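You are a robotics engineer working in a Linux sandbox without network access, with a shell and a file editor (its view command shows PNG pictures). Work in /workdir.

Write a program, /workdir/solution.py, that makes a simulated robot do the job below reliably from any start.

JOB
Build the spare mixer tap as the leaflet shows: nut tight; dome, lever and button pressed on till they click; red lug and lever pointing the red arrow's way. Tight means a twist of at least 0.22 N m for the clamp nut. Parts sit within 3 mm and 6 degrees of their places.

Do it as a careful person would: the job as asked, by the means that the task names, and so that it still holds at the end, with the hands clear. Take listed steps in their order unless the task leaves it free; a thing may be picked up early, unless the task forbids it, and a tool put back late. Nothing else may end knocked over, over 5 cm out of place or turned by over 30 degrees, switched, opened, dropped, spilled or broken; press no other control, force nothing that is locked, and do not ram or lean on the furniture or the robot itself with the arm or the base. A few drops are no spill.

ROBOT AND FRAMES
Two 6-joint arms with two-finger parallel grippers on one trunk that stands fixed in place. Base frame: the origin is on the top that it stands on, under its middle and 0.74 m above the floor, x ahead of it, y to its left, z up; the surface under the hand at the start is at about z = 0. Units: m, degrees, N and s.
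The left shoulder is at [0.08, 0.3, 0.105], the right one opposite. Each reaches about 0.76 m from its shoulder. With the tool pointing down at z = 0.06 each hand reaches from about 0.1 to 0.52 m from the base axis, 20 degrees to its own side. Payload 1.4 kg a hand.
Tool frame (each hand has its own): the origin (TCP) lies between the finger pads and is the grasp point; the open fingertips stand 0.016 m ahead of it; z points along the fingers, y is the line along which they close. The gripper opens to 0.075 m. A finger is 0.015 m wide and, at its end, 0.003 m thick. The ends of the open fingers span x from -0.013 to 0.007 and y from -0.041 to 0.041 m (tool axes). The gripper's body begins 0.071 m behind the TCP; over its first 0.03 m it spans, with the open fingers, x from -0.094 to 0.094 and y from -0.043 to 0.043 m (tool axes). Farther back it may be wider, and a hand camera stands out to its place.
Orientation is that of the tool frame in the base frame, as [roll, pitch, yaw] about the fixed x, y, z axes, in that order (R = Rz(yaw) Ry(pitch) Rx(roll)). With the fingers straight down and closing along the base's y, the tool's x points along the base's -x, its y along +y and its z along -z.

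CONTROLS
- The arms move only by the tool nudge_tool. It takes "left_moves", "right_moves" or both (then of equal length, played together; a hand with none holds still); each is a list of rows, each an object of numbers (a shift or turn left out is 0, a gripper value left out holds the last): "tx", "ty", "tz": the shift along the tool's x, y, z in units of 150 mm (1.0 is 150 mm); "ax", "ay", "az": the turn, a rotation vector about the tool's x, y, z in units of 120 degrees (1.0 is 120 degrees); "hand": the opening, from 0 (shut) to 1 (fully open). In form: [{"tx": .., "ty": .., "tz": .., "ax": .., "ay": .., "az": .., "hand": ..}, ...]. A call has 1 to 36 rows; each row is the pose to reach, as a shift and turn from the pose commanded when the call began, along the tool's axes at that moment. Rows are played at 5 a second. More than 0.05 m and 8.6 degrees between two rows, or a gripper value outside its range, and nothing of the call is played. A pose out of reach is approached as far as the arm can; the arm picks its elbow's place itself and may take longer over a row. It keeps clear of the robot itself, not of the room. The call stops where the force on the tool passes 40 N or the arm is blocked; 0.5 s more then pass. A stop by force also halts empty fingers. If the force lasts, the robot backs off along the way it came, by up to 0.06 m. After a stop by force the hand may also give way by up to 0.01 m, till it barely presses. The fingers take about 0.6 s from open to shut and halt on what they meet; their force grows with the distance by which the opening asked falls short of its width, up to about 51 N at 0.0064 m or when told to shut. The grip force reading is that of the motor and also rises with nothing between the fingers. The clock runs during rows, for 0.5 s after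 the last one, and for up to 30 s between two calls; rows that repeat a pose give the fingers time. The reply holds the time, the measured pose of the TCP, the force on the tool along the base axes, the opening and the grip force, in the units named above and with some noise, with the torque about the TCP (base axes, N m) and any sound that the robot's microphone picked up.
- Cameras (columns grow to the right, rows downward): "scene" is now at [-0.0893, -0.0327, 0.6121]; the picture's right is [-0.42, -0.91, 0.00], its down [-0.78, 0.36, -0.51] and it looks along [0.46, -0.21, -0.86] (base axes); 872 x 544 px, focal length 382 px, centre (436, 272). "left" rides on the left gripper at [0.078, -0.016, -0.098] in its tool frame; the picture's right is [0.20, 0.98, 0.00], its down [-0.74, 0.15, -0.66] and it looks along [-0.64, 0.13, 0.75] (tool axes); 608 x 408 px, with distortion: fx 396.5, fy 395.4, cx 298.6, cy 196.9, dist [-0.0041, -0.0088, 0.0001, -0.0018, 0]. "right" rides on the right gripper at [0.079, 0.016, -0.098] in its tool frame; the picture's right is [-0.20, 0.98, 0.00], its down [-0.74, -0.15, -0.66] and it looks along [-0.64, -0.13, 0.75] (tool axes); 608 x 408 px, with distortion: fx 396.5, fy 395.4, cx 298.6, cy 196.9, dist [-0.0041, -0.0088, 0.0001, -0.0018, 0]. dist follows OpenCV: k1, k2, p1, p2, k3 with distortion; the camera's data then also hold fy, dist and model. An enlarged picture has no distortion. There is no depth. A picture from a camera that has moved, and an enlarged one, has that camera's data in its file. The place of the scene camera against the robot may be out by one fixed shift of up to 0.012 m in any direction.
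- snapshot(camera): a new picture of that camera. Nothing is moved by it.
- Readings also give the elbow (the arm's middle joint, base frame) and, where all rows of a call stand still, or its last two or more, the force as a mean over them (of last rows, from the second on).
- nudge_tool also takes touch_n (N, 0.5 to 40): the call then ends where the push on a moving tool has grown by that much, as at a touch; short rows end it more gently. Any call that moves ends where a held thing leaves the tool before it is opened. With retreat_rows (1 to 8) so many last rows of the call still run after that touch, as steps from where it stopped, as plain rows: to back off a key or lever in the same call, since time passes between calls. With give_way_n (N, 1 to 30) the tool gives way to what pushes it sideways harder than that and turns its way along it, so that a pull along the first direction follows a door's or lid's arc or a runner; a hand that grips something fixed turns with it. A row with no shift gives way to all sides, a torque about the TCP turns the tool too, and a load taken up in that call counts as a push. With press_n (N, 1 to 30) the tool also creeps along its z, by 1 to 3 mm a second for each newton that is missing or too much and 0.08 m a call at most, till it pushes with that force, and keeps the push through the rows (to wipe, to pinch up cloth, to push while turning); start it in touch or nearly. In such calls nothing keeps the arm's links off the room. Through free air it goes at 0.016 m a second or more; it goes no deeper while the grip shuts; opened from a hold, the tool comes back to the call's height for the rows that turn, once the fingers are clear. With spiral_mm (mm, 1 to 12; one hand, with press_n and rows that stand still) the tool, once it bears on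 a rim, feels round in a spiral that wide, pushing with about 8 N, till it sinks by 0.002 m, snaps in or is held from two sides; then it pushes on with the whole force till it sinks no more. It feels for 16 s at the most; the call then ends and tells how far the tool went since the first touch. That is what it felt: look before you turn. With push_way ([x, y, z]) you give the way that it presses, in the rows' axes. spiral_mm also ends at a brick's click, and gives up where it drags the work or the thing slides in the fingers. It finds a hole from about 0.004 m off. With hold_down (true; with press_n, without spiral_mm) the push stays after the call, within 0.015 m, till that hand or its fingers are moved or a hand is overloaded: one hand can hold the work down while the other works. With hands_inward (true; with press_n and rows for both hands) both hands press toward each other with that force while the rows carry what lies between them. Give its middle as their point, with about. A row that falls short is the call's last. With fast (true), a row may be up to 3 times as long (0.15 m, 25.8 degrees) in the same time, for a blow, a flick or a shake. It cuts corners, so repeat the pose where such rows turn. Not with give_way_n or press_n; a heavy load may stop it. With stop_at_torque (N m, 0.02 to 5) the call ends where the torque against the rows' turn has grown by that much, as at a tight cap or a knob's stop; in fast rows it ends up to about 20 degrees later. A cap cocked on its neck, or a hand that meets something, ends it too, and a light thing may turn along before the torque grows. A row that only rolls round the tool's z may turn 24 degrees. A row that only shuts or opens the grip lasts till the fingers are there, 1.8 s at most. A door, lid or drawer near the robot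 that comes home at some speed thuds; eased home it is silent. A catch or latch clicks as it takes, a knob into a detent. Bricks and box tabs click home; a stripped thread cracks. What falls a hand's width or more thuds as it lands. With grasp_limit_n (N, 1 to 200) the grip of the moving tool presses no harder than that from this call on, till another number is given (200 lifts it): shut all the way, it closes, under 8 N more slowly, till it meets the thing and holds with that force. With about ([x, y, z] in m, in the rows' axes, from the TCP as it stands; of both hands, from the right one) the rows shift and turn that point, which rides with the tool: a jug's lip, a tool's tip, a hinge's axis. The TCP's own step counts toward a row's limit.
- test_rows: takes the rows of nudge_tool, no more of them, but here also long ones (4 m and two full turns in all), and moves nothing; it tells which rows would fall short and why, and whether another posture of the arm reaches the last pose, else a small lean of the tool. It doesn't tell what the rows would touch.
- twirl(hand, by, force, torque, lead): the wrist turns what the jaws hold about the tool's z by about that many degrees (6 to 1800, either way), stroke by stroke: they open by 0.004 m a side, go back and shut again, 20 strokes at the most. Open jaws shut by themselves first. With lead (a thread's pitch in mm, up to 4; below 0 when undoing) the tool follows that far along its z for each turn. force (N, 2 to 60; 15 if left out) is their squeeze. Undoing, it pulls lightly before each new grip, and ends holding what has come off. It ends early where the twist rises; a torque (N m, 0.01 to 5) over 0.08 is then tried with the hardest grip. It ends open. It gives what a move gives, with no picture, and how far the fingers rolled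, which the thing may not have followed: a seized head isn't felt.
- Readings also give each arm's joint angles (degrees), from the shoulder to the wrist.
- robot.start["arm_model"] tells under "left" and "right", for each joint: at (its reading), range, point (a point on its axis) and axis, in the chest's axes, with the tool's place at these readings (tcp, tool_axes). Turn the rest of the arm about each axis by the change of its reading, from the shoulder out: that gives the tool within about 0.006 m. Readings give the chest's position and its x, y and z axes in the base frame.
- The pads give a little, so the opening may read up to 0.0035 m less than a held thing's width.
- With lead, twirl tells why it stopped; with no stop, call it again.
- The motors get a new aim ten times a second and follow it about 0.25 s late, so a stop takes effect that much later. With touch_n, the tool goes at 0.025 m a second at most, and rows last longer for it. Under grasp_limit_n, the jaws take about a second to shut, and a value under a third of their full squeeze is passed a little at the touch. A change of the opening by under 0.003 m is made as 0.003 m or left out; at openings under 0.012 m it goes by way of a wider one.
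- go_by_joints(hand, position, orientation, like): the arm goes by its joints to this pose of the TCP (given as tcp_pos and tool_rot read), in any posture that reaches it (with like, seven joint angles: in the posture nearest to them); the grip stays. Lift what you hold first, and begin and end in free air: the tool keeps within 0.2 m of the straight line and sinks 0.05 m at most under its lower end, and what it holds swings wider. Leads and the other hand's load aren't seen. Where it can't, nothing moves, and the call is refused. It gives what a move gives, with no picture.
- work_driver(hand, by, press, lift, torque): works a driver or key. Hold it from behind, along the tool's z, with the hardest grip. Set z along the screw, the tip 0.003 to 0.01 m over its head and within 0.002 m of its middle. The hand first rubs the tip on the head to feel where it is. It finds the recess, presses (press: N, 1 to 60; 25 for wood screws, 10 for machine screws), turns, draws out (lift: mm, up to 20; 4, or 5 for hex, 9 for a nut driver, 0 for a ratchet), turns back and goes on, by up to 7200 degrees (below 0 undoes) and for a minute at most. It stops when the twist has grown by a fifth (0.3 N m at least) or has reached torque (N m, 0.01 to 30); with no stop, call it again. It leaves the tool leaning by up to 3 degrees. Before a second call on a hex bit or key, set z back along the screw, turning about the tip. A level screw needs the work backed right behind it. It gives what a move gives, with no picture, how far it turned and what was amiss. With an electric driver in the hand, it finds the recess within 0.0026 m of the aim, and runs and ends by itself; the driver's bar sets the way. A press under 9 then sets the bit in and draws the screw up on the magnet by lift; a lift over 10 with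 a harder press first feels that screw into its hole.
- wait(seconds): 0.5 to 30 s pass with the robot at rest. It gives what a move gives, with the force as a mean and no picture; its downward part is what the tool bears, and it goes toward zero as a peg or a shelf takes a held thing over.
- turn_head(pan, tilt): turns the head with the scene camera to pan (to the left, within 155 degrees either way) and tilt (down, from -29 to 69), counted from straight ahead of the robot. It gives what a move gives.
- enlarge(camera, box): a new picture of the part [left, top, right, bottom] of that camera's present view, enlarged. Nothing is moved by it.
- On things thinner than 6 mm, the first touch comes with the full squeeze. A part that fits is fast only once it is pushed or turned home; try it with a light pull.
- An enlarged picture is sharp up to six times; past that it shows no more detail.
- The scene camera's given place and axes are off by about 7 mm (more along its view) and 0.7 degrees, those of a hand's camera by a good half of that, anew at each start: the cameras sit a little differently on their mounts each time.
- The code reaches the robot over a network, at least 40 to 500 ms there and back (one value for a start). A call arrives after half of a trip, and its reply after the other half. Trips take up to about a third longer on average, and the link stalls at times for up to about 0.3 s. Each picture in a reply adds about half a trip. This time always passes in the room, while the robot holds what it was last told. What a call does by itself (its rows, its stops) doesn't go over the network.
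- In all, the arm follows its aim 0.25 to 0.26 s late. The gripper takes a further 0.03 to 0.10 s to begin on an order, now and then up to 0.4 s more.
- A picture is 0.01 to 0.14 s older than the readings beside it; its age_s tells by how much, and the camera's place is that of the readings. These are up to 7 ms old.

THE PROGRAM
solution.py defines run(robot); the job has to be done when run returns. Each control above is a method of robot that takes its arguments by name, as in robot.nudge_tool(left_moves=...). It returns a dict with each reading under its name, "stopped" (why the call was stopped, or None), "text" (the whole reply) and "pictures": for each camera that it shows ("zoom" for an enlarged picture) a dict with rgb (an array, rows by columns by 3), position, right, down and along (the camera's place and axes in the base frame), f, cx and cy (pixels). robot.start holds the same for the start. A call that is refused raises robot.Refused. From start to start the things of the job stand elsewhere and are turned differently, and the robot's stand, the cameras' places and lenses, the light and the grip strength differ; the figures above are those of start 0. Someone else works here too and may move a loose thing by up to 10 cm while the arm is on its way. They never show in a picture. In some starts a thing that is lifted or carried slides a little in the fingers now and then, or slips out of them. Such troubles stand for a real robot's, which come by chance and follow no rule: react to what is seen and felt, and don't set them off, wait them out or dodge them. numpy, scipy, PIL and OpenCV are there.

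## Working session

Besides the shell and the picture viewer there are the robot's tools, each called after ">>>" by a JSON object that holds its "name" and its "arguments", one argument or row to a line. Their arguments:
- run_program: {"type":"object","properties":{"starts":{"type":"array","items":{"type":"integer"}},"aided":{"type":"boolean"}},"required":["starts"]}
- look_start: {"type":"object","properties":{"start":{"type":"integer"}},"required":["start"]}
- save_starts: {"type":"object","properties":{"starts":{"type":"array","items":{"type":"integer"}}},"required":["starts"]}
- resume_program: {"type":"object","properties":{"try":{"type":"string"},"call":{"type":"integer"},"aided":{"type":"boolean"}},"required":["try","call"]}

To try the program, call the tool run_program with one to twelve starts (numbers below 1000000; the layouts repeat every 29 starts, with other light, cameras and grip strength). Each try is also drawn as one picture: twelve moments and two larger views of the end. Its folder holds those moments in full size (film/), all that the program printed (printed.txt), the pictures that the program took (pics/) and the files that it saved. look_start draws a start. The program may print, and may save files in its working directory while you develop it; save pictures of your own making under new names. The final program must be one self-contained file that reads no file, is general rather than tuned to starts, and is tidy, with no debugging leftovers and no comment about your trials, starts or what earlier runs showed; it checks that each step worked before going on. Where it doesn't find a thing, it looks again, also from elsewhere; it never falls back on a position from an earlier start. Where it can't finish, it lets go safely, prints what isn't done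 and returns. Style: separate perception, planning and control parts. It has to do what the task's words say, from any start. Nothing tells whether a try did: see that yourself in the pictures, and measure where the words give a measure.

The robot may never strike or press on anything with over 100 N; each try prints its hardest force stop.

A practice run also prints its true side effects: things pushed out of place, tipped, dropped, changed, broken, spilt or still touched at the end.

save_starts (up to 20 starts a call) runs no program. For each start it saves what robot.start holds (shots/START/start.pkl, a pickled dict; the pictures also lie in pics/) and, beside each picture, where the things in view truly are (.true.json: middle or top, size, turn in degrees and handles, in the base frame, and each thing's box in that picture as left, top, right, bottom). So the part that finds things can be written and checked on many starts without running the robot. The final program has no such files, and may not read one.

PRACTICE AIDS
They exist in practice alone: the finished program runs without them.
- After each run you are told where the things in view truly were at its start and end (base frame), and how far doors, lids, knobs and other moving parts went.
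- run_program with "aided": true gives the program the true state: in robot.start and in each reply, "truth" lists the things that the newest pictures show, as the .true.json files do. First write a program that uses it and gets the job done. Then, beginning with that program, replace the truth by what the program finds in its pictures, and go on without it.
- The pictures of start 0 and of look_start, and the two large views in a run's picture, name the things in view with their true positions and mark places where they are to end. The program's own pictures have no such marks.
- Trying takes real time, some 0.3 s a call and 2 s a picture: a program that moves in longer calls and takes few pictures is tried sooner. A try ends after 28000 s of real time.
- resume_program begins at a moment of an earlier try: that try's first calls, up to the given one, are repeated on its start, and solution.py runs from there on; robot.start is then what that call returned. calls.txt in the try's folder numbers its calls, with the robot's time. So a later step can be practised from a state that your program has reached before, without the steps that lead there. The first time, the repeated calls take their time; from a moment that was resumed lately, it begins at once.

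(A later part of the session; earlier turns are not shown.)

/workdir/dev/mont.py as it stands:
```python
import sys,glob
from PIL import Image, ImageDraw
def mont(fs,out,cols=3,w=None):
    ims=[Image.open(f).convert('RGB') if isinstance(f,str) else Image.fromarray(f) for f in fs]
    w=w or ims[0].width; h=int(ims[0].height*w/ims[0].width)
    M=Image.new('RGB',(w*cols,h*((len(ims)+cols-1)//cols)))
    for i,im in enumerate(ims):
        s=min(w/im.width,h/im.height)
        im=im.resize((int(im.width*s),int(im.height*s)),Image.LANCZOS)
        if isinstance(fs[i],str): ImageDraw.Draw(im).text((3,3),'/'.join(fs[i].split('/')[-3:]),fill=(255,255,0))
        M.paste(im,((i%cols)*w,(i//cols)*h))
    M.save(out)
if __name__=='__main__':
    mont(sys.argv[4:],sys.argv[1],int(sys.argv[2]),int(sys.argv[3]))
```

```bash
cd /workdir; cat src/i_survey.py src/j_job.py
```

```text
# ======================================================================================
# PERCEPTION: keeping the room up to date
# ======================================================================================

AHEAD = (-10, 57)
LOOKS = (AHEAD, (-48, 55), (30, 55))
FIXTURES = (LEAFLET, STAND, REST)


class Surveyor:
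    """Finds the things on the mat and measures those on the tap, while the arms are parked."""

    def __init__(self, worker):
        self.worker, self.room, self.head = worker, worker.room, worker.head
        self.mat_points, self.unseen, self.forgotten = np.zeros((0, 2)), None, []

    def face_board(self):
        if self.head.angles != AHEAD:
            self.head.turn(*AHEAD)

    def lacking(self):
        """The patterns of the things whose places are not known."""
        return [pattern for pattern in PATTERNS if sum(t.shape is pattern.shape for t in self.room.things) < pattern.count]

    def lacks_parts(self):
        return any(pattern.shape not in FIXTURES for pattern in self.lacking())

    def lying(self):
        """The things that are neither fitted nor held."""
        return [thing for thing in self.room.things
                if not thing.fitted and all(thing is not hand.load for hand in self.worker.hands.values())]

    def forget(self, thing):
        self.room.things.remove(thing)
        self.forgotten.append(thing)

    def chart(self, view):
        """Sorts a view into paints, leaving out the robot and what lies beyond the mat."""
        chart, hands = Chart(view), self.worker.hands.values()
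        if self.room.board is None or self.head.angles not in self.head.errors:
            self.mat_points = np.vstack([self.mat_points, chart.mat_points()])
            if len(self.mat_points) < 8:
                raise Missing("the mat does not show")
            self.room.set_mat(mat_borders(self.mat_points))
        chart.hide_robot(ROBOT_SOLIDS + [solid for hand in hands for solid in self.room.arm_solids(hand.side, hand.q())])
        chart.hide_beyond(self.room.mat)
        for hand in hands:
            chart.hide(fingers_at(hand.opening()), hand.tool())
            if hand.load is not None:
                chart.hide(hand.load.shape.mesh, hand.part())
        return chart

    def examine(self, eye, pattern, poses):
        """Looks closely at a place where a thing may lie; gives its pose if it does."""
        shape, room = pattern.shape, self.room
        view = eye.picture(np.vstack([apply(T, shape.skin) + 0.015 * way for T in poses for way in CORNERS]))
        back = inv(view.T)
        supports = [stand.solids()[0] for stand in room.all(STAND)] if shape is SPOUT else \
            [solid for rest in room.all(REST) for solid in rest.solids()]
        others = [thing for thing in room.things if thing is not room.board or shape is not BOARD]
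        T, fit = identify(view, pattern, poses, [(thing.shape.mesh, back @ thing.T) for thing in others], supports)
        return T if fit.support > pattern.least and fit.count > 40 else None

    def search(self, eye, chart, pattern):
        """Yields the poses of such things that a chart shows."""
        for (poses, _), _ in zip(chart.search(pattern), range(3 + pattern.count)):
            T = self.examine(eye, pattern, poses)
            if T is not None:
                yield T

    def find_board(self):
        """Finds the board for the first time; that sight of it levels the base frame."""
        for angles in LOOKS:
            for T in self.search(self.head, self.chart(self.head.turn(*angles)), BOARD_PATTERN):
                self.room.board = Thing(BOARD, T, fitted=True)
                self.room.things.append(self.room.board)
                return self.look(angles)
        raise Missing("the board was not found")

    def check_board(self):
        """Makes sure that the board stands where it stood, or finds where it has been pushed."""
        view, known = self.look(AHEAD), self.room.board.T
        T = self.examine(self.head, BOARD_PATTERN, [known])
        if T is None:
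            rough, _ = locate(view, self.room.tap_mesh(), known, [0.1, 0.1, 0.002, 0.01, 0.01, 0.2], [], 0.12,
                              np.arange(-4, 5) * 0.08)
            T = self.examine(self.head, BOARD_PATTERN, [rough])
        if T is None:
            raise Missing("the board is not where it was")
        T = min((T, T @ turn_z(math.pi)), key=lambda T: norm(offset(known, T)[3:]))
        if norm(offset(known, T) * (1, 1, 1, 0, 0, 0.1)) > 0.002:
            self.room.move_board(T)

    def look(self, angles):
        """The whole view at this pan and tilt, where the camera's error is measured on the board once."""
        view = self.head.turn(*angles)
        if angles not in self.head.errors:
            self.chart(view)
            close = self.head.picture(apply(self.room.board.T, BOARD.skin))
            seen, fit = sight_board(close, self.room.board, [], False)
            error = inv(close.told) @ (self.room.board.T @ inv(seen) if fit.support > 0.5 else close.T)
            self.head.errors[angles] = error
            view.T = self.head.camera()
        return view

    def in_view(self, chart, thing):
        points = apply(thing.T, thing.shape.skin)
        shown = chart.shows(points)
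        for other in self.room.things:
            if other is not thing:
                shown &= ~other.shape.mesh.hides(apply(inv(other.T), chart.view.T[:3, 3]), apply(inv(other.T), points))
        return shown.mean() > 0.7

    def take_in(self, eye, view, doubted=None):
        """Forgets what is no longer where a view should show it, and adds what it shows of the lacking things."""
        chart = self.chart(view)
        for thing in self.lying():
            if eye is self.head and not self.room.on_tap(thing.T) and self.in_view(chart, thing) \
                    and (thing.shape is doubted or chart.match(PATTERN_OF[thing.shape], thing.T) < 0.58):
                self.forget(thing)
        for thing in self.room.things:
            if thing.shape not in (STAND, REST):
                chart.hide(thing.shape.mesh, thing.T)
        for pattern in self.lacking():
            for T in self.search(eye, chart, pattern):
                self.room.things.append(Thing(pattern.shape, T))
                if pattern.shape not in (STAND, REST):
                    chart.hide(pattern.shape.mesh, T)
                if pattern not in self.lacking():
                    break
        around = np.array([(0, 0, 0), (1, 0, 0), (-1, 0, 0), (0, 1, 0), (0, -1, 0)]) * 0.012
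        self.unseen = self.unseen[~np.all([chart.shows(self.unseen + way) for way in around], axis=0)]

    def survey(self, step=None):
        """Brings the room up to date with the scene camera; the parts for this step are found anew."""
        if self.room.board is None:
            self.find_board()
        else:
            self.check_board()
        for thing in self.lying():
            if thing.lost or (step and self.room.on_tap(thing.T) and not self.inspect(thing, step)):
                self.forget(thing)
        self.unseen = self.room.mat_cells()
        for angles in LOOKS:
            self.take_in(self.head, self.look(angles), step.shape if step and angles == AHEAD else None)
            if not self.lacking():
                break
        self.face_board()
        for old in [thing for thing in self.forgotten if step and thing.shape is step.shape][-1:]:
            thing = Thing(old.shape, old.T)
            if PATTERN_OF[old.shape] in self.lacking() and self.inspect(thing, step, 0.6):
                self.room.things.append(thing)

    def search_by_hand(self):
        """Looks with the hands' cameras where the scene camera cannot, first near the last known places."""
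        for seed in range(14):
            cells = self.unseen[distance(self.room.solids(), self.unseen) > 0.008]
            if not self.lacks_parts() or not len(cells):
                break
            weights = sum((20 * (np.linalg.norm(cells[:, :2] - old.middle()[:2], axis=1) < 0.13)
                           for old in self.forgotten[-2:]), np.ones(len(cells)))
            gain, q, hand = max(((*next_search_view(self.room.space(hand.side), cells, weights, seed), hand)
                                 for hand in self.worker.hands.values() if hand.load is None), key=lambda plan: plan[0])
            if gain == 0:
                break
            self.worker.park(but=hand)
            self.worker.travel(hand, q, FULL_OPENING)
            self.take_in(hand, hand.picture())
        self.worker.park()

    def inspect(self, thing, step, least=0.4):
        """Measures a part on the tap and puts its pose right; tells whether it is there at all."""
        board, shape = self.room.board.T, step.shape
        self.face_board()
        yaw = yaw_of(inv(board) @ thing.T)
        yaw = step.yaws[np.abs(wrap(step.yaws - yaw)).argmin()] if step.keyed else yaw
        rises = np.arange(-0.004 * (shape is NUT), min(step.entry - step.home, 0.03) + 0.002, 0.004)
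        homes = [shift(z=step.home + rise) @ turn_z(yaw) for rise in rises]
        if shape is SPOUT:
            homes += [homes[0] @ turn_z(aside * DEG) for aside in (-12, -9, -6, -3, 3, 6, 9, 12)]
        view = self.head.picture(np.vstack([apply(board @ T, shape.skin) + 0.012 * way
                                            for T in homes for way in CORNERS]))
        swing = {SPOUT: 0.15, CARTRIDGE: 0.06, LEVER: 0.06, GASKET: 0.02, PLATE: 0.02}.get(shape, 1e-4)
        T, fit = locate_on_tap(view, board, self.room.tap_mesh([thing]), shape, homes, swing, [])
        if fit.support > least:
            thing.T = board @ T
        return fit.support > least


# ======================================================================================
# THE JOB: the leaflet's steps in their order, each checked and tried again where it failed
# ======================================================================================

ATTEMPTS = 12


class Job:
    def __init__(self, robot):
        self.worker = Worker(robot)
        self.room, self.hands, self.surveyor = self.worker.room, self.worker.hands, Surveyor(self.worker)
        self.steps, self.done = leaflet_steps(), 0
        self.spout_step = next(step for step in self.steps if step.shape is SPOUT)

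    def persist(self, action, *arguments):
        """Tries an action till it works, clearing up after each mishap."""
        for _ in range(3):
            try:
                return action(*arguments)
            except Trouble as trouble:
                self.recover(trouble)
        return action(*arguments)

    def holder(self):
        return next((hand for hand in self.hands.values() if hand.load is not None), None)

    def free_hands(self, keep=False):
        """Parks the hands, and sets down what they hold unless it is to be kept."""
        for _ in range(4):
            try:
                for hand in self.hands.values():
                    if np.abs(hand.goal - PARKED[hand.side]).max() > 3 * DEG:
                        self.worker.withdraw(hand)
                if self.holder() and not keep:
                    self.worker.park(but=self.holder())
                    self.put_down(self.holder())
                return self.worker.park()
            except Trouble as trouble:
                print(f"While clearing up, {trouble}.")

    def recover(self, trouble, step=None, keep=False):
        """Frees the hands after a mishap and looks round again, at need also with the hands' cameras."""
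        print(f"Trying again, as {trouble}.")
        self.free_hands(keep)
        try:
            self.surveyor.survey(step)
            if step and not self.room.all(step.shape):
                self.surveyor.search_by_hand()
        except Trouble as more:
            print(f"While looking round, {more}.")
            self.free_hands(keep)

    def put_down(self, hand):
        step = next(step for step in self.steps if step.shape is hand.load.shape)
        self.worker.set_down(hand, plan_put_down(self.room, self.worker.space(hand), hand.load, step,
                                                 inv(hand.held), hand.opening()))

    def prepare(self):
        self.worker.unfold()
        self.persist(self.surveyor.survey)
        for hand in self.hands.values():
            self.persist(self.worker.calibrate, hand)
            self.persist(self.worker.park)
        self.persist(self.surveyor.search_by_hand)

    def fetch(self, step, fines):
        """Gets a part of this step into a hand, and by way of the mat if need be, so that it can go home."""
        for _ in range(5):
            under_spout = apply(self.room.board.T, (0.13, 0, 0))
            plans = [(plan_carry(self.room, thing, step, fines), thing) for thing in self.room.all(step.shape)]
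            if not plans:
                raise Missing(f"the {step.shape.name} was not found")
            carry, thing = min(plans, key=lambda plan: plan[0].cost - 99 * self.room.on_tap(plan[1].T)
                               - 5 * (norm(plan[1].T[:3, 3] - under_spout) < 0.13))
            if not np.isfinite(carry.cost):
                raise Trouble(f"the {step.shape.name} cannot be taken where it lies")
            hand, grips = self.hands[carry.side], step.grasps.T
            alike = np.einsum("nij,ij->n", grips[:, :3, :3], grips[carry.grasp, :3, :3]) > 2.85
            self.worker.park(but=hand)
            try:
                if not self.worker.take(hand, thing, step, carry.grasp):
                    continue
            except Trouble as trouble:
                fines[carry.side] += alike * (1.0 if isinstance(trouble, Missing) else 4.0)
                raise
            if carry.spot is None:
                return hand
            self.worker.set_down(hand, carry.spot)
            self.worker.park()
            self.surveyor.survey(step)
        raise Trouble(f"no grasp brings the {step.shape.name} home")

    def seated(self, thing, step):
        """Whether the part shows on the tap at its height, level and turned the right way."""
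        self.worker.park()
        if not self.surveyor.inspect(thing, step):
            return False
        T = inv(self.room.board.T) @ thing.T
        turned = np.abs(wrap(step.yaws - yaw_of(T))).min() if step.keyed else 0.0
        return T[2, 3] < step.home + (0.0045 if step.crown else 0.0025) and tilt_of(T) < 5 * DEG and turned < 5 * DEG

    def mount(self, step):
        """Brings one part home on the tap; returns it."""
        fines = {side: np.zeros(len(step.grasps.T)) for side in self.hands}
        for attempt in range(ATTEMPTS):
            try:
                for thing in self.surveyor.lying():
                    if attempt and thing.shape is step.shape and self.room.on_tap(thing.T) and self.seated(thing, step):
                        return thing
                if not self.holder():
                    self.make_way()
                hand = self.holder() or self.fetch(step, fines)
                thing, clicks = hand.load, self.worker.rig.clicks
                home = self.worker.slide_on(hand, step, self.worker.hover(hand, step, step.snug or attempt > 1))
                if step.crown:
                    self.worker.press(hand, home[:3, 3], clicks)
                self.worker.let_go(hand)
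                if self.seated(thing, step):
                    return thing
                raise Trouble(f"the {step.shape.name} does not sit right")
            except Trouble as trouble:
                self.recover(trouble, step, keep=attempt % 2 == 0 and not isinstance(trouble, Awkward))
        raise Trouble(f"the {step.shape.name} could not be fitted")

    def make_way(self):
        """Swivels the spout aside where it hinders the next step."""
        later = self.steps[self.done:]
        for spout in self.room.all(SPOUT, fitted=True):
            now = yaw_of(inv(self.room.board.T) @ spout.T)
            if later[0] is self.steps[self.steps.index(self.spout_step) + 1] or hindrance(self.room, spout, now, later[:1]) > 5:
                self.point_spout(best_spout_yaw(self.room, spout, later))

    def point_spout(self, yaw):
        """Swivels the spout till it shows pointing along that yaw from the arrow."""
        spout, aim, arrived = self.room.all(SPOUT, fitted=True)[0], yaw, False
        for attempt in range(7):
            self.worker.park()
            if not self.surveyor.inspect(spout, self.spout_step):
                raise Missing("the spout does not show on the tap")
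            miss = wrap(yaw_of(inv(self.room.board.T) @ spout.T) - yaw)
            if abs(miss) < (12 if yaw or self.done < len(self.steps) else 1.2 + 0.5 * attempt) * DEG:
                return
            aim -= arrived * np.clip(miss, -4 * DEG, 4 * DEG)
            arrived = self.worker.swivel(spout, self.spout_step, aim)
        raise Trouble("the spout does not point the right way")

    def screw_down(self, nut, step, height):
        """Tightens the nut that was put on at that height."""
        self.worker.tighten(nut, step)
        self.worker.park()
        if self.surveyor.inspect(nut, step) and nut.T[2, 3] > max(height, step.home) - 0.002:
            raise Trouble("the nut has not gone down")

    def click_home(self, thing, step):
        if not self.worker.press_on_top(thing, step):
            raise Trouble(f"the {step.shape.name} did not click")

    def build(self):
        for step in self.steps[self.done:]:
            clicks = self.worker.rig.clicks
            thing = self.mount(step)
            thing.fitted = True
            if step.shape is NUT:
                self.persist(self.screw_down, thing, step, thing.T[2, 3])
            if step.crown and self.worker.rig.clicks == clicks:
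                self.persist(self.click_home, thing, step)
            self.done += 1
        self.persist(self.point_spout, 0.0)

    def give_up(self, trouble):
        """Lets go safely and tells what is left to do."""
        self.free_hands()
        left = [step.shape.name for step in self.steps[self.done:]] or ["the spout's direction"]
        print(f"Stopped, as {trouble}. Not done: {', '.join(left)}.")


def run(robot):
    job = Job(robot)
    try:
        job.prepare()
        job.build()
        print("The tap is built.")
    except Trouble as trouble:
        job.give_up(trouble)
```

```bash
cd /workdir; cat src/e_locating.py; cat dev/fake.py dev/plan1.py dev/why.py dev/det2.py
```

```text
# ======================================================================================
# PERCEPTION: exact poses of the fingers, the tap and the parts in a hand camera's view
# ======================================================================================

POST_MARK = shift(z=0.08)


def best_of(fits):
    return max(fits, key=lambda fit: fit.count * fit.support)


def find_mount(told, views):
    """Pose of a hand's camera in its tool frame, from (view, opening) pairs that show the fingers."""
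    fingers = [(view, fingers_at(opening)) for view, opening in views]

    def scene(count):
        return lambda x: [(view, mesh, inv(moved(told, x))) for view, mesh in fingers[:count]]

    spread = [0.004] * 3 + [0.006] * 3
    rough = best_of(Fit(scene(1), spread, start=[0, 0, depth, 0, 0, 0]).slide(24).settle(12)
                    for depth in (-0.004, 0, 0.004))
    fine = Fit(scene(len(fingers)), spread, start=rough.x).settle(8)
    return moved(told, fine.x) if fine.support > 0.3 else told


def sight_board(view, board, blockers, rough):
    """The board's pose in the camera's frame and the fit, where the camera's own pose is in doubt."""
    guess = inv(view.T) @ board.T

    def scene(x):
        return [(view, BOARD.mesh, twist(x) @ guess)]

    spread = [0.008] * 3 + [0.04] * 3
    fit = best_of(Fit(scene, spread, blockers, start=[0, 0, 0, 0, 0, roll]).slide(95 if rough else 30).settle(10)
                  for roll in ((-0.08, -0.04, 0, 0.04, 0.08) if rough else (-0.02, 0.02)))
    return twist(fit.x) @ guess, fit


def locate(view, mesh, T, spread, blockers, reach, turns_=(0,)):
    """Pose of a thing that lies within about reach of T, and the fit; turns_ are yaws to start from."""
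    back = inv(view.T)
    pixels = reach * view.focal[0] / norm(T[:3, 3] - view.T[:3, 3])

    def scene(x):
        return [(view, mesh, back @ moved(T, x))]

    fit = best_of(Fit(scene, spread, blockers, start=[0, 0, 0, 0, 0, yaw]).slide(pixels).settle(max(6, pixels / 4))
                  for yaw in turns_)
    return moved(T, fit.x), fit


def surroundings(T, shape, reach):
    """Points that span the part of a thing near its axis, and some room round it."""
    near = shape.skin[np.linalg.norm(shape.skin[:, :2], axis=1) < 0.075]
    return (apply(T, near)[:, None] + np.vstack([np.eye(3), -np.eye(3)]) * reach).reshape(-1, 3)


class Sight:
    """A view of a hand: the tool's pose in the camera's frame, and what may hide the part in its fingers."""

    def __init__(self, view, tool, opening, blockers=()):
        self.view, self.tool, self.blockers = view, tool, [(fingers_at(opening), tool), *blockers]


def slid(held, x):
    """The pose in the tool's frame of a part that has moved between the pads."""
    pivot = pose(FINGERTIP * 0.6)
    return pivot @ twist(x) @ inv(pivot) @ held


def fit_held(sights, shape, held, spread, start):
    return Fit(lambda x: [(sight.view, shape.mesh, sight.tool @ slid(held, x)) for sight in sights], spread,
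               {sight.view: sight.blockers for sight in sights}, start)


def locate_held(sight, shape, held, reach):
    """Pose in the tool's frame of a part between the fingers, and the fit."""
    pixels = reach * sight.view.focal[0] / norm(sight.tool[:3, 3])
    spread = [0.003, 0.002, 0.003, 0.06, 0.12, 0.06] if shape is SPOUT else [reach / 2, 0.0005, reach / 2, 0.02, 0.12, 0.03]

    def fit_from(swing):
        return fit_held([sight], shape, held, spread, [0, 0, 0, 0, swing, 0]).slide(pixels).settle(max(6, pixels / 2))

    fit = fit_from(0)
    if fit.support < 0.85:
        swings = (-0.2, -0.12, -0.06, 0.06, 0.12, 0.2) + ((-0.4, -0.3, 0.3, 0.4) if fit.support < 0.6 else ())
        fit = best_of([fit, *map(fit_from, swings)])
    return slid(held, fit.x), fit


def triangulate(sights, shape, held):
    """The same from several views, where the first has left the part's distance and yaw in doubt."""
    ray, axis = unit(held[:3, 3] - inv(sights[0].tool)[:3, 3]), held[:3, 2]
    depth, yaws = 0.003 if shape is SPOUT else 0.0018, (0, -0.06, 0.06) if shape in (LEVER, CARTRIDGE) else (0,)
    fit = best_of(fit_held(sights, shape, held, [0.004] * 3 + [0.05] * 3, np.r_[k * depth * ray, yaw * axis]).settle(6)
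                  for k in range(-2, 3) for yaw in yaws)
    return slid(held, fit.x), fit


def locate_tap(view, board, tap, height, blockers, reach):
    """The board's pose as the tap shows round that height in a view, and the fit."""
    back, mark = inv(view.T), board @ shift(z=height)
    pixels = reach * view.focal[0] / norm(mark[:3, 3] - view.T[:3, 3])
    fit = Fit(lambda x: [(view, tap, back @ moved(mark, x) @ shift(z=-height))], [0.3 * reach] * 3 + [0.004] * 3,
              [(mesh, back @ T) for mesh, T in blockers]).slide(pixels).settle(max(6, pixels / 2))
    return moved(mark, fit.x) @ shift(z=-height), fit


def locate_fit(views, board, tap, height, shape, tool, held, opening, reach):
    """The board's pose as it shows in the first view, and a held part's pose in the tool's frame as it shows
    against the tap in all of them; the latter is None unless both are found."""
    def tap_in(view, hand, part, within):
        return locate_tap(view, board, tap, height, [(fingers_at(opening), hand), (shape.mesh, hand @ part)], within)

    def sight(view, shown):
        return Sight(view, inv(view.T) @ shown @ inv(seen) @ tool, opening, [(tap, inv(view.T) @ shown)])

    seen, tap_fit = tap_in(views[0], tool, held, reach)
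    found, part_fit = locate_held(sight(views[0], seen), shape, held, reach * (3 if shape is SPOUT else 1))
    if norm(offset(held, found)[:3]) > 1.5 * MM:
        seen, tap_fit = tap_in(views[0], tool, found, reach)
    if part_fit.support < 0.45 or tap_fit.support < 0.3:
        return seen, None
    for view in views[1:]:
        shown, tap_fit = tap_in(view, board @ inv(seen) @ tool, found, 0.009)
        if tap_fit.support > 0.35:
            better, fit = triangulate([sight(views[0], seen), sight(view, shown)], shape, found)
            if fit.supports[0] > 0.6 * part_fit.support and fit.supports[1] > 0.35:
                found = better
    return seen, found


def locate_on_tap(view, board, tap, shape, homes, swing, blockers):
    """A part's pose in the board's frame, starting from each of several, and the share of its outline found."""
    back = inv(view.T)
    body = Fit(lambda x: [(view, tap, back @ shift(*x) @ board)], [0.0015] * 3,
               blockers + [(shape.mesh, back @ board @ homes[0])]).slide(14).settle(6)
    where, found = back @ shift(*body.x) @ board, []
    for T in homes:
        fit = Fit(lambda x: [(view, shape.mesh, where @ moved(T, x))], [0.0004, 0.0004, 0.002, 0.015, 0.015, swing],
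                  blockers + [(tap, where)]).settle(7)
        found.append((moved(T, fit.x), fit))
    return max(found, key=lambda pair: pair[1].count * pair[1].support)
from lib import *
class FakeRig:
    def __init__(self,s):
        self.d=pickle.load(open(f'/workdir/dev/set/{s}.pkl','rb'));self.s=s;self.big={};self.at=(-10,57);self.count=0
        self.truth=[thing_of(t) for t in self.d['truth']];e=self.d['views'][self.at];self.lenses={'scene':View(dict(e['j'],rgb=e['whole']))}
    def call(self,name,**a):
        if name=='turn_head':
            self.at=min(self.d['views'],key=lambda k:abs(k[0]-a['pan'])*(1 if k[0]==-10 else .3 if abs(a['pan']+10)>5 else 9));return
        e=self.d['views'][self.at];j=e['j'];self.count+=1
        if name=='snapshot':return dict(pictures=dict(scene=dict(j,rgb=e['whole'])))
        if self.at not in self.big:self.big[self.at]=cv2.imread(f'/workdir/dev/set/{self.s}_{self.at[0]}.jpg')[:,:,::-1]
        l,t,r,b=a['box'];n=e['n'];k=872/(r-l);c=self.big[self.at][t*n:b*n,l*n:r*n]
        im=cv2.resize(c,(872,round((b-t)*k)),interpolation=cv2.INTER_AREA if k<n else cv2.INTER_CUBIC)
        return dict(pictures=dict(zoom=dict(j,rgb=im,f=j['f']*k,fy=j['f']*im.shape[0]/(b-t),cx=(j['cx']-l)*k,cy=(j['cy']-t)*im.shape[0]/(b-t))))
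    picture=Rig.picture
def true_head(s):
    rig=FakeRig(s);h=Head(rig);board=[t for t in rig.truth if t.shape is BOARD][0]
    for rough in (True,False):
        v=h.picture(apply(board.T,BOARD.skin));seen,fit=sight_board(v,board,[],rough);h.error=inv(v.told)@board.T@inv(seen)
    return rig,h
from lib import *
def make_room(st):
    room=Room();room.things=layout(st);room.board=room.all(BOARD)[0];room.board.fitted=True
    for s in PARKED: room.arms[s]=ArmModel(s,np.eye(4))
    room.mat=np.array([(1,0,-.68),(0,1,-.65),(0,-1,-.7),(-1,0,-.1)])
    if st==4:
        sp=room.all(SPOUT)[0];sp.T=pose((.432,-.342,.021))@turn_z(-120*DEG)@turn_x(-90*DEG)@pose((-.0855,0,-.063))
    return room
def hl(T):
    z=T[:3,2];y=T[:3,1];return round(math.degrees(math.atan2(-y[0],y[1]))),round(math.degrees(math.asin(-T[2,0])))
if __name__=='__main__':
  t0=time.time();steps=leaflet_steps();print([len(s.grasps.T) for s in steps],time.time()-t0)
  for st in map(int,sys.argv[1:]):
    room=make_room(st);board=room.board.T;out=[];t0=time.time()
    for i,step in enumerate(steps):
        c=room.all(step.shape)
        if not c: out.append('-');room.things.append(Thing(step.shape,board@shift(z=step.home),True));continue
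        th=c[0];txt=''
        for leg in range(3):
            p=plan_carry(room,th,step,dict(left=0,right=0))
            if not np.isfinite(p.cost): txt+='NONE';break
            txt+='%s%d/%.1f'%(p.side[0].upper(),hl(th.T@step.grasps.T[p.grasp])[1],p.cost)
            if p.spot is None:break
            th.T=p.spot;txt+='>'
        th.T=board@shift(z=step.home);th.fitted=True
        if step.shape is SPOUT and np.isfinite(p.cost):
            c=fitting_costs(room.space(p.side,[th]),step,board,step.grasps.T[[p.grasp]],step.grasps.width[[p.grasp]])[0]
            th.T=th.T@turn_z(step.yaws[c.argmin()]);y=best_spout_yaw(room,th,steps[i+1:]);txt+='[%d'%round(wrap(step.yaws[c.argmin()])/DEG)
            for k in range(4):
                if abs(wrap(yaw_of(inv(board)@th.T)-y))<.02:break
                arc=next(swivel_arcs(room,th,y),None)
                if arc is None:txt+=' NOARC';break
                m,g,n,side=max(plan_swivel(room.space(s,[th]),arc,step.grasps.T,step.grasps.width,step.grasps.cost/3)+(s,) for s in room.arms)
                if not np.isfinite(m):txt+=' NOSW';break
                th.T=arc[n-1];txt+=' %s%d'%(side[0],round(yaw_of(inv(board)@th.T)/DEG))
            txt+=']'
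        if step.shape is NUT:txt+='(%s)'%','.join('%d'%round(plan_stroke(room.space(s,[th]),th.T,step.grasps)[1]/DEG) for s in room.arms)
        out.append(step.shape.name[:4]+':'+txt)
    print(st,' '.join(out),'%.0fs'%(time.time()-t0),flush=True)
from lib import *
steps=leaflet_steps()
def why(run,n,stepi,statepat):
    L=log(run);e=[e for e in L if e['n']<=n and 'world' in e and e['world']['loads']][-1]
    room,st=room_of(f'{run}/{statepat}');W=e['world'];room.things=[Thing(SHAPES[a],T,f) for a,T,f in W['things']];room.board=room.all(BOARD,True)[0]
    (side,(i,held)),=W['loads'].items();th=room.things[i];sp=room.space(side,[th]);step=steps[stepi]
    op=[x for x in L if x['n']<e['n'] and side+'_opening' in x['r']][-1]['r'][side+'_opening']
    if e['name']!='snapshot' and e['side']==side:
        v=view_of(e);b,h=locate_fit(v,room.board.T,room.tap_mesh(),step.entry,step.shape,v.T@inv(e['mount']),held,op,.005)
        if h is not None: held=h
    print(run,e['n'],side,[t.shape.name[:5] for t in room.things][-3:],'held',untwist(held)[:3]*1e3, fitting_costs(sp,step,room.board.T,inv(held)[None],np.array([op]),1*DEG).min())
    tg=step.targets(room.board.T);at=tg@inv(held);rise=step.entry+HOVER-step.home
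    low=raised(at,.003*(step.shape is GASKET))
    res=[]
    for T,o in((low,opened(op)),(raised(at,rise),op),(low@shift(z=-BACK_OFF),opened(op))):
        q=sp.arm.joints(T);g=sp.gaps(q,o);res.append(np.c_[sp.arm.margin(q)/DEG,np.nan_to_num(g.min(1))*1e3,g.argmin(1)])
    R=np.hstack(res);k=np.argsort(-R[:,[0,3,6]].min(1))[:2];print(R[k].round(1))
why('017_start1',96,0,'state_085*');why('017_start10',101,0,'state_086*');why('017_start2',505,9,'state_085*');why('017_start5',469,9,'state_085*');why('017_start7',260,3,'state_085*')
from fake import *
class FakeHand:
    def __init__(s,side):s.side=side;s.load=None;s.arm=ArmModel(side,np.eye(4))
    def q(s):return PARKED[s.side]
    def tool(s):return s.arm.tool(s.q())
    def opening(s):return .075
class W:pass
def report(room,truth):
    G=[t for t in truth if t.shape is BOARD][0].T@inv(room.board.T);out=[]
    for th in room.things:
        c=[t for t in truth if t.shape is th.shape]
        if not c:out.append('?'+th.shape.name);continue
        m=apply(G,th.middle());tr=min(c,key=lambda t:norm(t.middle()-m));d=(m-tr.middle())*1e3;dy=wrap(yaw_of(G@th.T)-yaw_of(tr.T))/DEG
        if th.shape in(RING,NUT,DOME,BUTTON):dy=0
        if th.shape in(PLATE,GASKET,REST):dy=(dy+90)%180-90
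        if norm(d)>4 or abs(dy)>3:out.append('%s %s %.0f'%(th.shape.name,d.round(0),dy))
    return 'G %s '%(untwist(G)*U6)[[0,1,5]].round(1)+'; '.join(out)
if __name__=='__main__':
  _id=identify
  for s in map(int,sys.argv[1:]):
    w=W();w.rig=rig=FakeRig(s);w.head=Head(rig);w.room=Room();w.hands={k:FakeHand(k) for k in ARM_BASES};w.room.arms={k:h.arm for k,h in w.hands.items()}
    S=Surveyor(w);t0=time.time();sup=[]
    import lib
    def idn(v,p,*a):
        T,f=_id(v,p,*a);sup.append('%s%d'%(p.shape.name.split()[-1][:3],f.support*100));return T,f
    lib.identify=idn
    S.survey();print(s,'%.0fs'%(time.time()-t0),' '.join(sup),'| lack',[p.shape.name for p in S.lacking()],len(S.unseen),report(w.room,rig.truth));sup.clear()
    S.survey(RING);print('    again',' '.join(sup),'| lack',[p.shape.name for p in S.lacking()])
```

```bash
cd /workdir; sed -n '/def look_at(self/,/def back_off/p' src/h_skills.py; cat dev/lib.py | head -80; grep -n "^def \|^class \|    def " src/e_finding.py src/f_planning.py src/c_vision.py | cut -c1-150
```

```text
    def look_at(self, hand, thing, reach=0.012):
        """A thing's pose as it shows from close by."""
        view, shape = hand.picture(surroundings(thing.T, thing.shape, reach)), thing.shape
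        tilt = 0.05 if shape is SPOUT or tilt_of(thing.T) > 2 * DEG else 0.006
        yaw = {CARTRIDGE: 0.4, LEVER: 0.12, SPOUT: 0.05, GASKET: 0.04, PLATE: 0.04}.get(shape, 1e-4)
        T, fit = best_front(view, PATTERN_OF[shape], [thing.T], [reach / 2, reach / 2, 0.002, tilt, tilt, yaw],
                            self.blockers(hand, view, [thing]), reach)
        if fit.support < 0.4:
            thing.lost = not thing.fitted
            raise Missing(f"the {shape.name} is not where it was")
        return T

    def close_on(self, hand, at, width, squeeze):
        """Moves the open fingers in from behind to the tool pose at, and shuts them on something that wide."""
        hand.line(at @ shift(z=-0.7 * BACK_OFF), raised(at, 0.003), pace=0.6, hold=1)
        hand.settle(0.9 * MM, 3 * MM, tries=2)
        on_mat = apply(at, HAND_BALLS[:, :3])[:, 2].min() < 0.003
        hand.line(at, hold=1, push=hand.pressing(-1.5 * on_mat * UP, apply(at, FINGERTIP)))
        if not on_mat:
            hand.settle(1.2 * MM, 1.2 * MM, tries=2)
        before = hand.tool()
        if not -0.0045 < hand.fingers(0.0, squeeze) - width < 0.003:
            self.back_off(hand, width)
            raise Trouble("the fingers did not close on the part")
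        return before

    def back_off(self, hand, width):
import glob,json,pickle,sys,time,os
for _f in sorted(glob.glob('/workdir/src/[a-y]_*.py')):
    exec(compile(open(_f).read(),_f,'exec'))
from PIL import Image
from mont import mont
np.set_printoptions(precision=4,suppress=True,linewidth=170)
def load(png):
    j=json.load(open(png[:-4]+'.json'));j['rgb']=np.array(Image.open(png).convert('RGB'));return View(j)
def draw(view,things,scale=1,blockers=(),crop=False,img=None):
    im=cv2.resize(view.rgb,None,fx=scale,fy=scale,interpolation=cv2.INTER_CUBIC) if img is None else img
    allp=[]
    for m,T in things:
        t=Trace(view,m,T,[(a,b) for a,b in things if a is not m]+list(blockers))
        if not len(t.uv):continue
        o,s=view.edges_across(t.uv,t.normals,2);hit=((abs(o)<1.2)&(s>.2)).any(1)
        for p,h in zip(t.uv,hit):
            q=(p+.5)*scale-.5;allp.append(q)
            cv2.circle(im,(int(round(q[0]*8)),int(round(q[1]*8))),8,(0,255,255) if h else (255,0,255),-1,cv2.LINE_AA,3)
    if crop and allp:
        a=np.maximum(np.min(allp,0)-25,0).astype(int);b=(np.max(allp,0)+25).astype(int);im=im[a[1]:b[1],a[0]:b[0]]
    return np.ascontiguousarray(im)
def bundle(items,build,p0,ps,widths=(4,3,2,1.4,1,.7,.7),pose_s=[.01]*3+[.05]*3,verbose=True,count=500):
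    """items: list of dict(view,T,blockers); fits the shape parameters and every pose"""
    p=np.array(p0,float);p0=p.copy();ps=np.array(ps,float);n=len(p)
    for w in widths:
        D=[];cache={}
        for it in items:
            key=it.get('op');bb=build if key is None else build(key)
            if key not in cache:
                m=bb(p);cache[key]=m,[bb(p+np.eye(n)[i]*1e-2) if ps[i]>0 else m for i in range(n)]
            m,ms=cache[key]
            v,T=it['view'],it['T'];t=Trace(v,m,T,it.get('blockers',()),count)
            if len(t.uv)<10: D.append(None);continue
            P=t.points(m)
            Jp=np.stack([((v.pixels(apply(moved(T,s),P))-t.uv)*t.normals).sum(1)/1e-5 for s in np.eye(6)*1e-5],1)
            Js=np.stack([((v.pixels(apply(T,t.points(mm)))-t.uv)*t.normals).sum(1)/1e-2 for mm in ms],1)
            o,s=v.edges_across(t.uv,t.normals,int(3*w+2));D.append([Jp,Js,o,s,np.zeros(6)])
        dp=np.zeros(n);Pp=np.diag(np.maximum(ps,1e-6)**-2.)
        for k in range(6):
            sig=max(.6,w*(1-.08*k));H=Pp.copy();g=-Pp@(p+dp-p0);keep=[]
            for d,it in zip(D,items):
                if d is None:keep.append(None);continue
                Jp,Js,o,s,dx=d;miss=o-(Jp@dx+Js@dp)[:,None];od=s*np.exp(-.5*(miss/sig)**2);tr=od/(od.sum(1,keepdims=True)+.12)
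                W=tr.sum(1)/sig**2/4;r=(tr*miss).sum(1)/sig**2/4
                PP=np.diag(np.array(it.get('s',pose_s))**-2.)
                A=np.linalg.inv(Jp.T@(Jp*W[:,None])+PP);Bm=Jp.T@(Js*W[:,None]);gp=Jp.T@r-PP@dx
                H+=Js.T@(Js*W[:,None])-Bm.T@A@Bm;g+=Js.T@r-Bm.T@A@gp;keep.append((A,Bm,gp))
                it['support']=float(((abs(miss)<1.2)&(s>.2)).any(1).mean())
            st=np.linalg.solve(H,g);dp+=st
            for d,kp in zip(D,keep):
                if d is not None:d[4]+=kp[0]@(kp[2]-kp[1]@st)
        p+=dp
        for d,it in zip(D,items):
            if d is not None:it['T']=moved(it['T'],d[4])
    if verbose:print('p',p.round(2),'\n sd',np.sqrt(np.diag(np.linalg.inv(H))).round(2),'\n support',np.round([it.get('support',0) for it in items],2))
    return p
def tool_of(r,side): return pose(r[side+'_tcp_pos'],Rotation.from_euler('xyz',r[side+'_tool_rot'],degrees=True).as_matrix())
def things(r):
    t=r['truth'];return t['things'] if isinstance(t,dict) else t
def rectify(view,T,x0,x1,y0,y1,px=4,grid=10,gain=1):
    """picture warped onto the plane z=0 of pose T (camera frame), mm ranges; x right, y up"""
    xs=np.arange(x0,x1,1/px);ys=np.arange(y1,y0,-1/px);X,Y=np.meshgrid(xs,ys)
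    uv=view.pixels(apply(T,np.stack([X,Y,0*X],-1)*MM)).astype(np.float32)
    im=cv2.remap(view.rgb,uv,None,cv2.INTER_CUBIC)
    if gain!=1: im=(255*(im/255.)**(1/gain)).astype(np.uint8)
    o=im.copy()
    for g in range(int(np.ceil(x0/grid))*grid,int(x1),grid):
        cv2.line(o,(int((g-x0)*px),0),(int((g-x0)*px),im.shape[0]),(255,0,0) if g==0 else (0,255,255),1)
    for g in range(int(np.ceil(y0/grid))*grid,int(y1),grid):
        cv2.line(o,(0,int((y1-g)*px)),(im.shape[1],int((y1-g)*px)),(255,0,0) if g==0 else (0,255,255),1)
    im=cv2.addWeighted(im,.7,o,.3,0)
    for g in range(int(np.ceil(x0/grid/2))*grid*2,int(x1),grid*2): cv2.putText(im,str(g),(int((g-x0)*px)+1,12),0,.4,(255,255,0),1)
    for g in range(int(np.ceil(y0/grid/2))*grid*2,int(y1),grid*2): cv2.putText(im,str(g),(1,int((y1-g)*px)-1),0,.4,(255,255,0),1)
    return im
TRUE_SHAPES={'mixer tap body':BOARD,'deck gasket':GASKET,'deck plate':PLATE,'swivel spout':SPOUT,'bearing ring':RING,'tap cartridge':CARTRIDGE,'clamp nut':NUT,'dome cover':DOME,'steel lever':LEVER,'lever button':BUTTON,'spout stand':STAND,'leaflet':LEAFLET,'plate rest':REST}
def thing_of(t):
    sh=TRUE_SHAPES[t['name']];yaw=t['yaw']*DEG
    if sh in(STAND,): R=turn_z(yaw)
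    elif sh is REST: R=turn_z(yaw)
    elif sh is LEAFLET: R=turn_z(yaw+90*DEG)
src/e_finding.py:14:def lattice(xs, ys, z):
src/e_finding.py:18:def circle(radius, z, count=10):
src/e_finding.py:23:def rim(x0, x1, half_width, z):
src/e_finding.py:29:class Pattern:
src/e_finding.py:34:    def __init__(self, shape, forms, period=1, fronts=1, mark=None, count=1, least=0.45):
src/e_finding.py:43:def form(on, around, attitude=np.eye(4)):
src/e_finding.py:47:def plate_forms(paint, top):
src/e_finding.py:53:def spout_form(height, roll, pitch):
src/e_finding.py:93:def likeness(form_, T, sample):
src/e_finding.py:99:def tints(rgb):
src/e_finding.py:105:def redness(view, mesh, T, point):
src/e_finding.py:113:class Chart:
src/e_finding.py:116:    def __init__(self, view):
src/e_finding.py:136:    def cover(self, outlines):
src/e_finding.py:145:    def hide(self, mesh, T):
src/e_finding.py:149:    def hide_robot(self, solids):
src/e_finding.py:155:    def hide_beyond(self, borders):
src/e_finding.py:158:    def shows(self, points):
src/e_finding.py:167:    def unknown(paint):
src/e_finding.py:171:    def image(self, paint):
src/e_finding.py:176:    def layer(self, paint, height):
src/e_finding.py:184:    def match(self, pattern, T):
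src/e_finding.py:188:        def sample(paint, point):
src/e_finding.py:194:    def mat_points(self):
src/e_finding.py:201:    def search(self, pattern):
src/e_finding.py:206:        def layer(paint, level):
src/e_finding.py:209:        def sample(paint, point):
src/e_finding.py:213:        def centred(T):
src/e_finding.py:234:def best_front(view, pattern, poses, spread, blockers, reach):
src/e_finding.py:245:def identify(view, pattern, poses, blockers, supports):
src/e_finding.py:261:def mat_borders(points):
src/f_planning.py:18:def other_side(side):
src/f_planning.py:22:def distance(solids, points, radii=0.0):
src/f_planning.py:44:class Thing:
src/f_planning.py:47:    def __init__(self, shape, T, fitted=False):
src/f_planning.py:50:    def solids(self):
src/f_planning.py:53:    def middle(self):
src/f_planning.py:57:class Room:
src/f_planning.py:60:    def __init__(self):
src/f_planning.py:64:    def set_mat(self, borders):
src/f_planning.py:72:    def mat_cells(self):
src/f_planning.py:79:    def arm_feet(self):
src/f_planning.py:82:    def all(self, shape, fitted=False):
src/f_planning.py:85:    def solids(self, without=(), fitted=True):
src/f_planning.py:89:    def arm_solids(self, side, q):
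src/f_planning.py:94:    def space(self, side, without=(), other=None):
src/f_planning.py:100:    def tap_mesh(self, without=()):
src/f_planning.py:105:    def move_board(self, T):
src/f_planning.py:111:    def on_tap(self, T):
src/f_planning.py:114:    def lift(self, thing):
src/f_planning.py:123:class Space:
src/f_planning.py:126:    def __init__(self, arm, solids, loose):
src/f_planning.py:131:    def gaps(self, q, opening):
src/f_planning.py:140:    def load_gap(self, T, shape, solids=None):
src/f_planning.py:144:    def crowding(self, q, opening):
src/f_planning.py:151:    def sight_gap(self, q, point, eye=SCENE_EYE):
src/f_planning.py:157:    def clearance(self, q, opening, load):
src/f_planning.py:165:    def path(self, start, goal, opening, load=None, margin=0.022):
src/f_planning.py:171:        def free(q):
src/f_planning.py:176:        def passable(a, b):
src/f_planning.py:207:    def posture_cost(self, stations, least=2 * DEG):
src/f_planning.py:220:def viewpoints(space, mark, near, far, margin, seed):
src/f_planning.py:236:def witness_view(space, start, working, q_working, point, eye):
src/f_planning.py:251:def next_search_view(space, cells, weights, seed):
src/f_planning.py:268:def next_board_view(space, board, start, seed):
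src/f_planning.py:294:def opened(width):
src/f_planning.py:298:def pinch(heading, lean, lowest, level, behind=0.0):
src/f_planning.py:306:def lean_cost(lean):
src/f_planning.py:310:class Grasps:
src/f_planning.py:316:    def __init__(self, shape, rows):
src/f_planning.py:328:def round_grasps(width, lowest, level, symmetric=True, fits=True):
src/f_planning.py:333:def plate_grasps(width, depths):
src/f_planning.py:340:def cartridge_grasps():
src/f_planning.py:347:def spout_grasps():
src/f_planning.py:356:class Step:
src/f_planning.py:362:    def __init__(self, shape, grasps, squeeze, yaws, heights, rest=np.eye(4), crown=None, snug=False):
src/f_planning.py:368:    def targets(self, board):
src/f_planning.py:372:def leaflet_steps():
src/f_planning.py:388:def taking_costs(space, T, lift, grasps, chosen):
src/f_planning.py:395:def fitting_costs(space, step, board, grips, widths, least=3.5 * DEG):
src/f_planning.py:413:def family_costs(space, step, board):
src/f_planning.py:421:def free_spots(room, thing, rest, yaws):
src/f_planning.py:432:class Carry:
src/f_planning.py:435:    def __init__(self, cost, side, grasp, spot=None):
src/f_planning.py:439:def plan_carry(room, thing, step, fines):
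src/f_planning.py:453:def plan_relays(room, thing, step, spaces, takes, fits):
src/f_planning.py:496:def plan_put_down(room, space, thing, step, grip, width):
src/f_planning.py:512:def leading_run(cost, q):
src/f_planning.py:518:def plan_stroke(space, T, grasps):
src/f_planning.py:531:def swivel_arcs(room, spout, yaw):
src/f_planning.py:544:def plan_swivel(space, arc, grips, widths, costs):
src/f_planning.py:559:def hindrance(room, spout, yaw, steps):
src/f_planning.py:577:def best_spout_yaw(room, spout, steps):
src/f_planning.py:587:def plan_press(space, T, step):
src/c_vision.py:7:class View:
src/c_vision.py:10:    def __init__(self, picture):
src/c_vision.py:20:    def pixels(self, points):
src/c_vision.py:32:    def project(self, points):
src/c_vision.py:35:    def inside(self, uv, border=3):
src/c_vision.py:38:    def on_plane(self, uv, height):
src/c_vision.py:44:    def slopes(self):
src/c_vision.py:53:    def edges_across(self, uv, normals, reach):
src/c_vision.py:69:class Trace:
src/c_vision.py:72:    def __init__(self, view, mesh, T, blockers=(), count=260):
src/c_vision.py:98:    def points(self, mesh):
src/c_vision.py:102:class Fit:
src/c_vision.py:110:    def __init__(self, scene, spread, blockers=(), start=None):
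src/c_vision.py:116:    def _linearise(self):
src/c_vision.py:126:    def slide(self, reach):
src/c_vision.py:151:    def settle(self, reach=6.0, finest=0.7):
```

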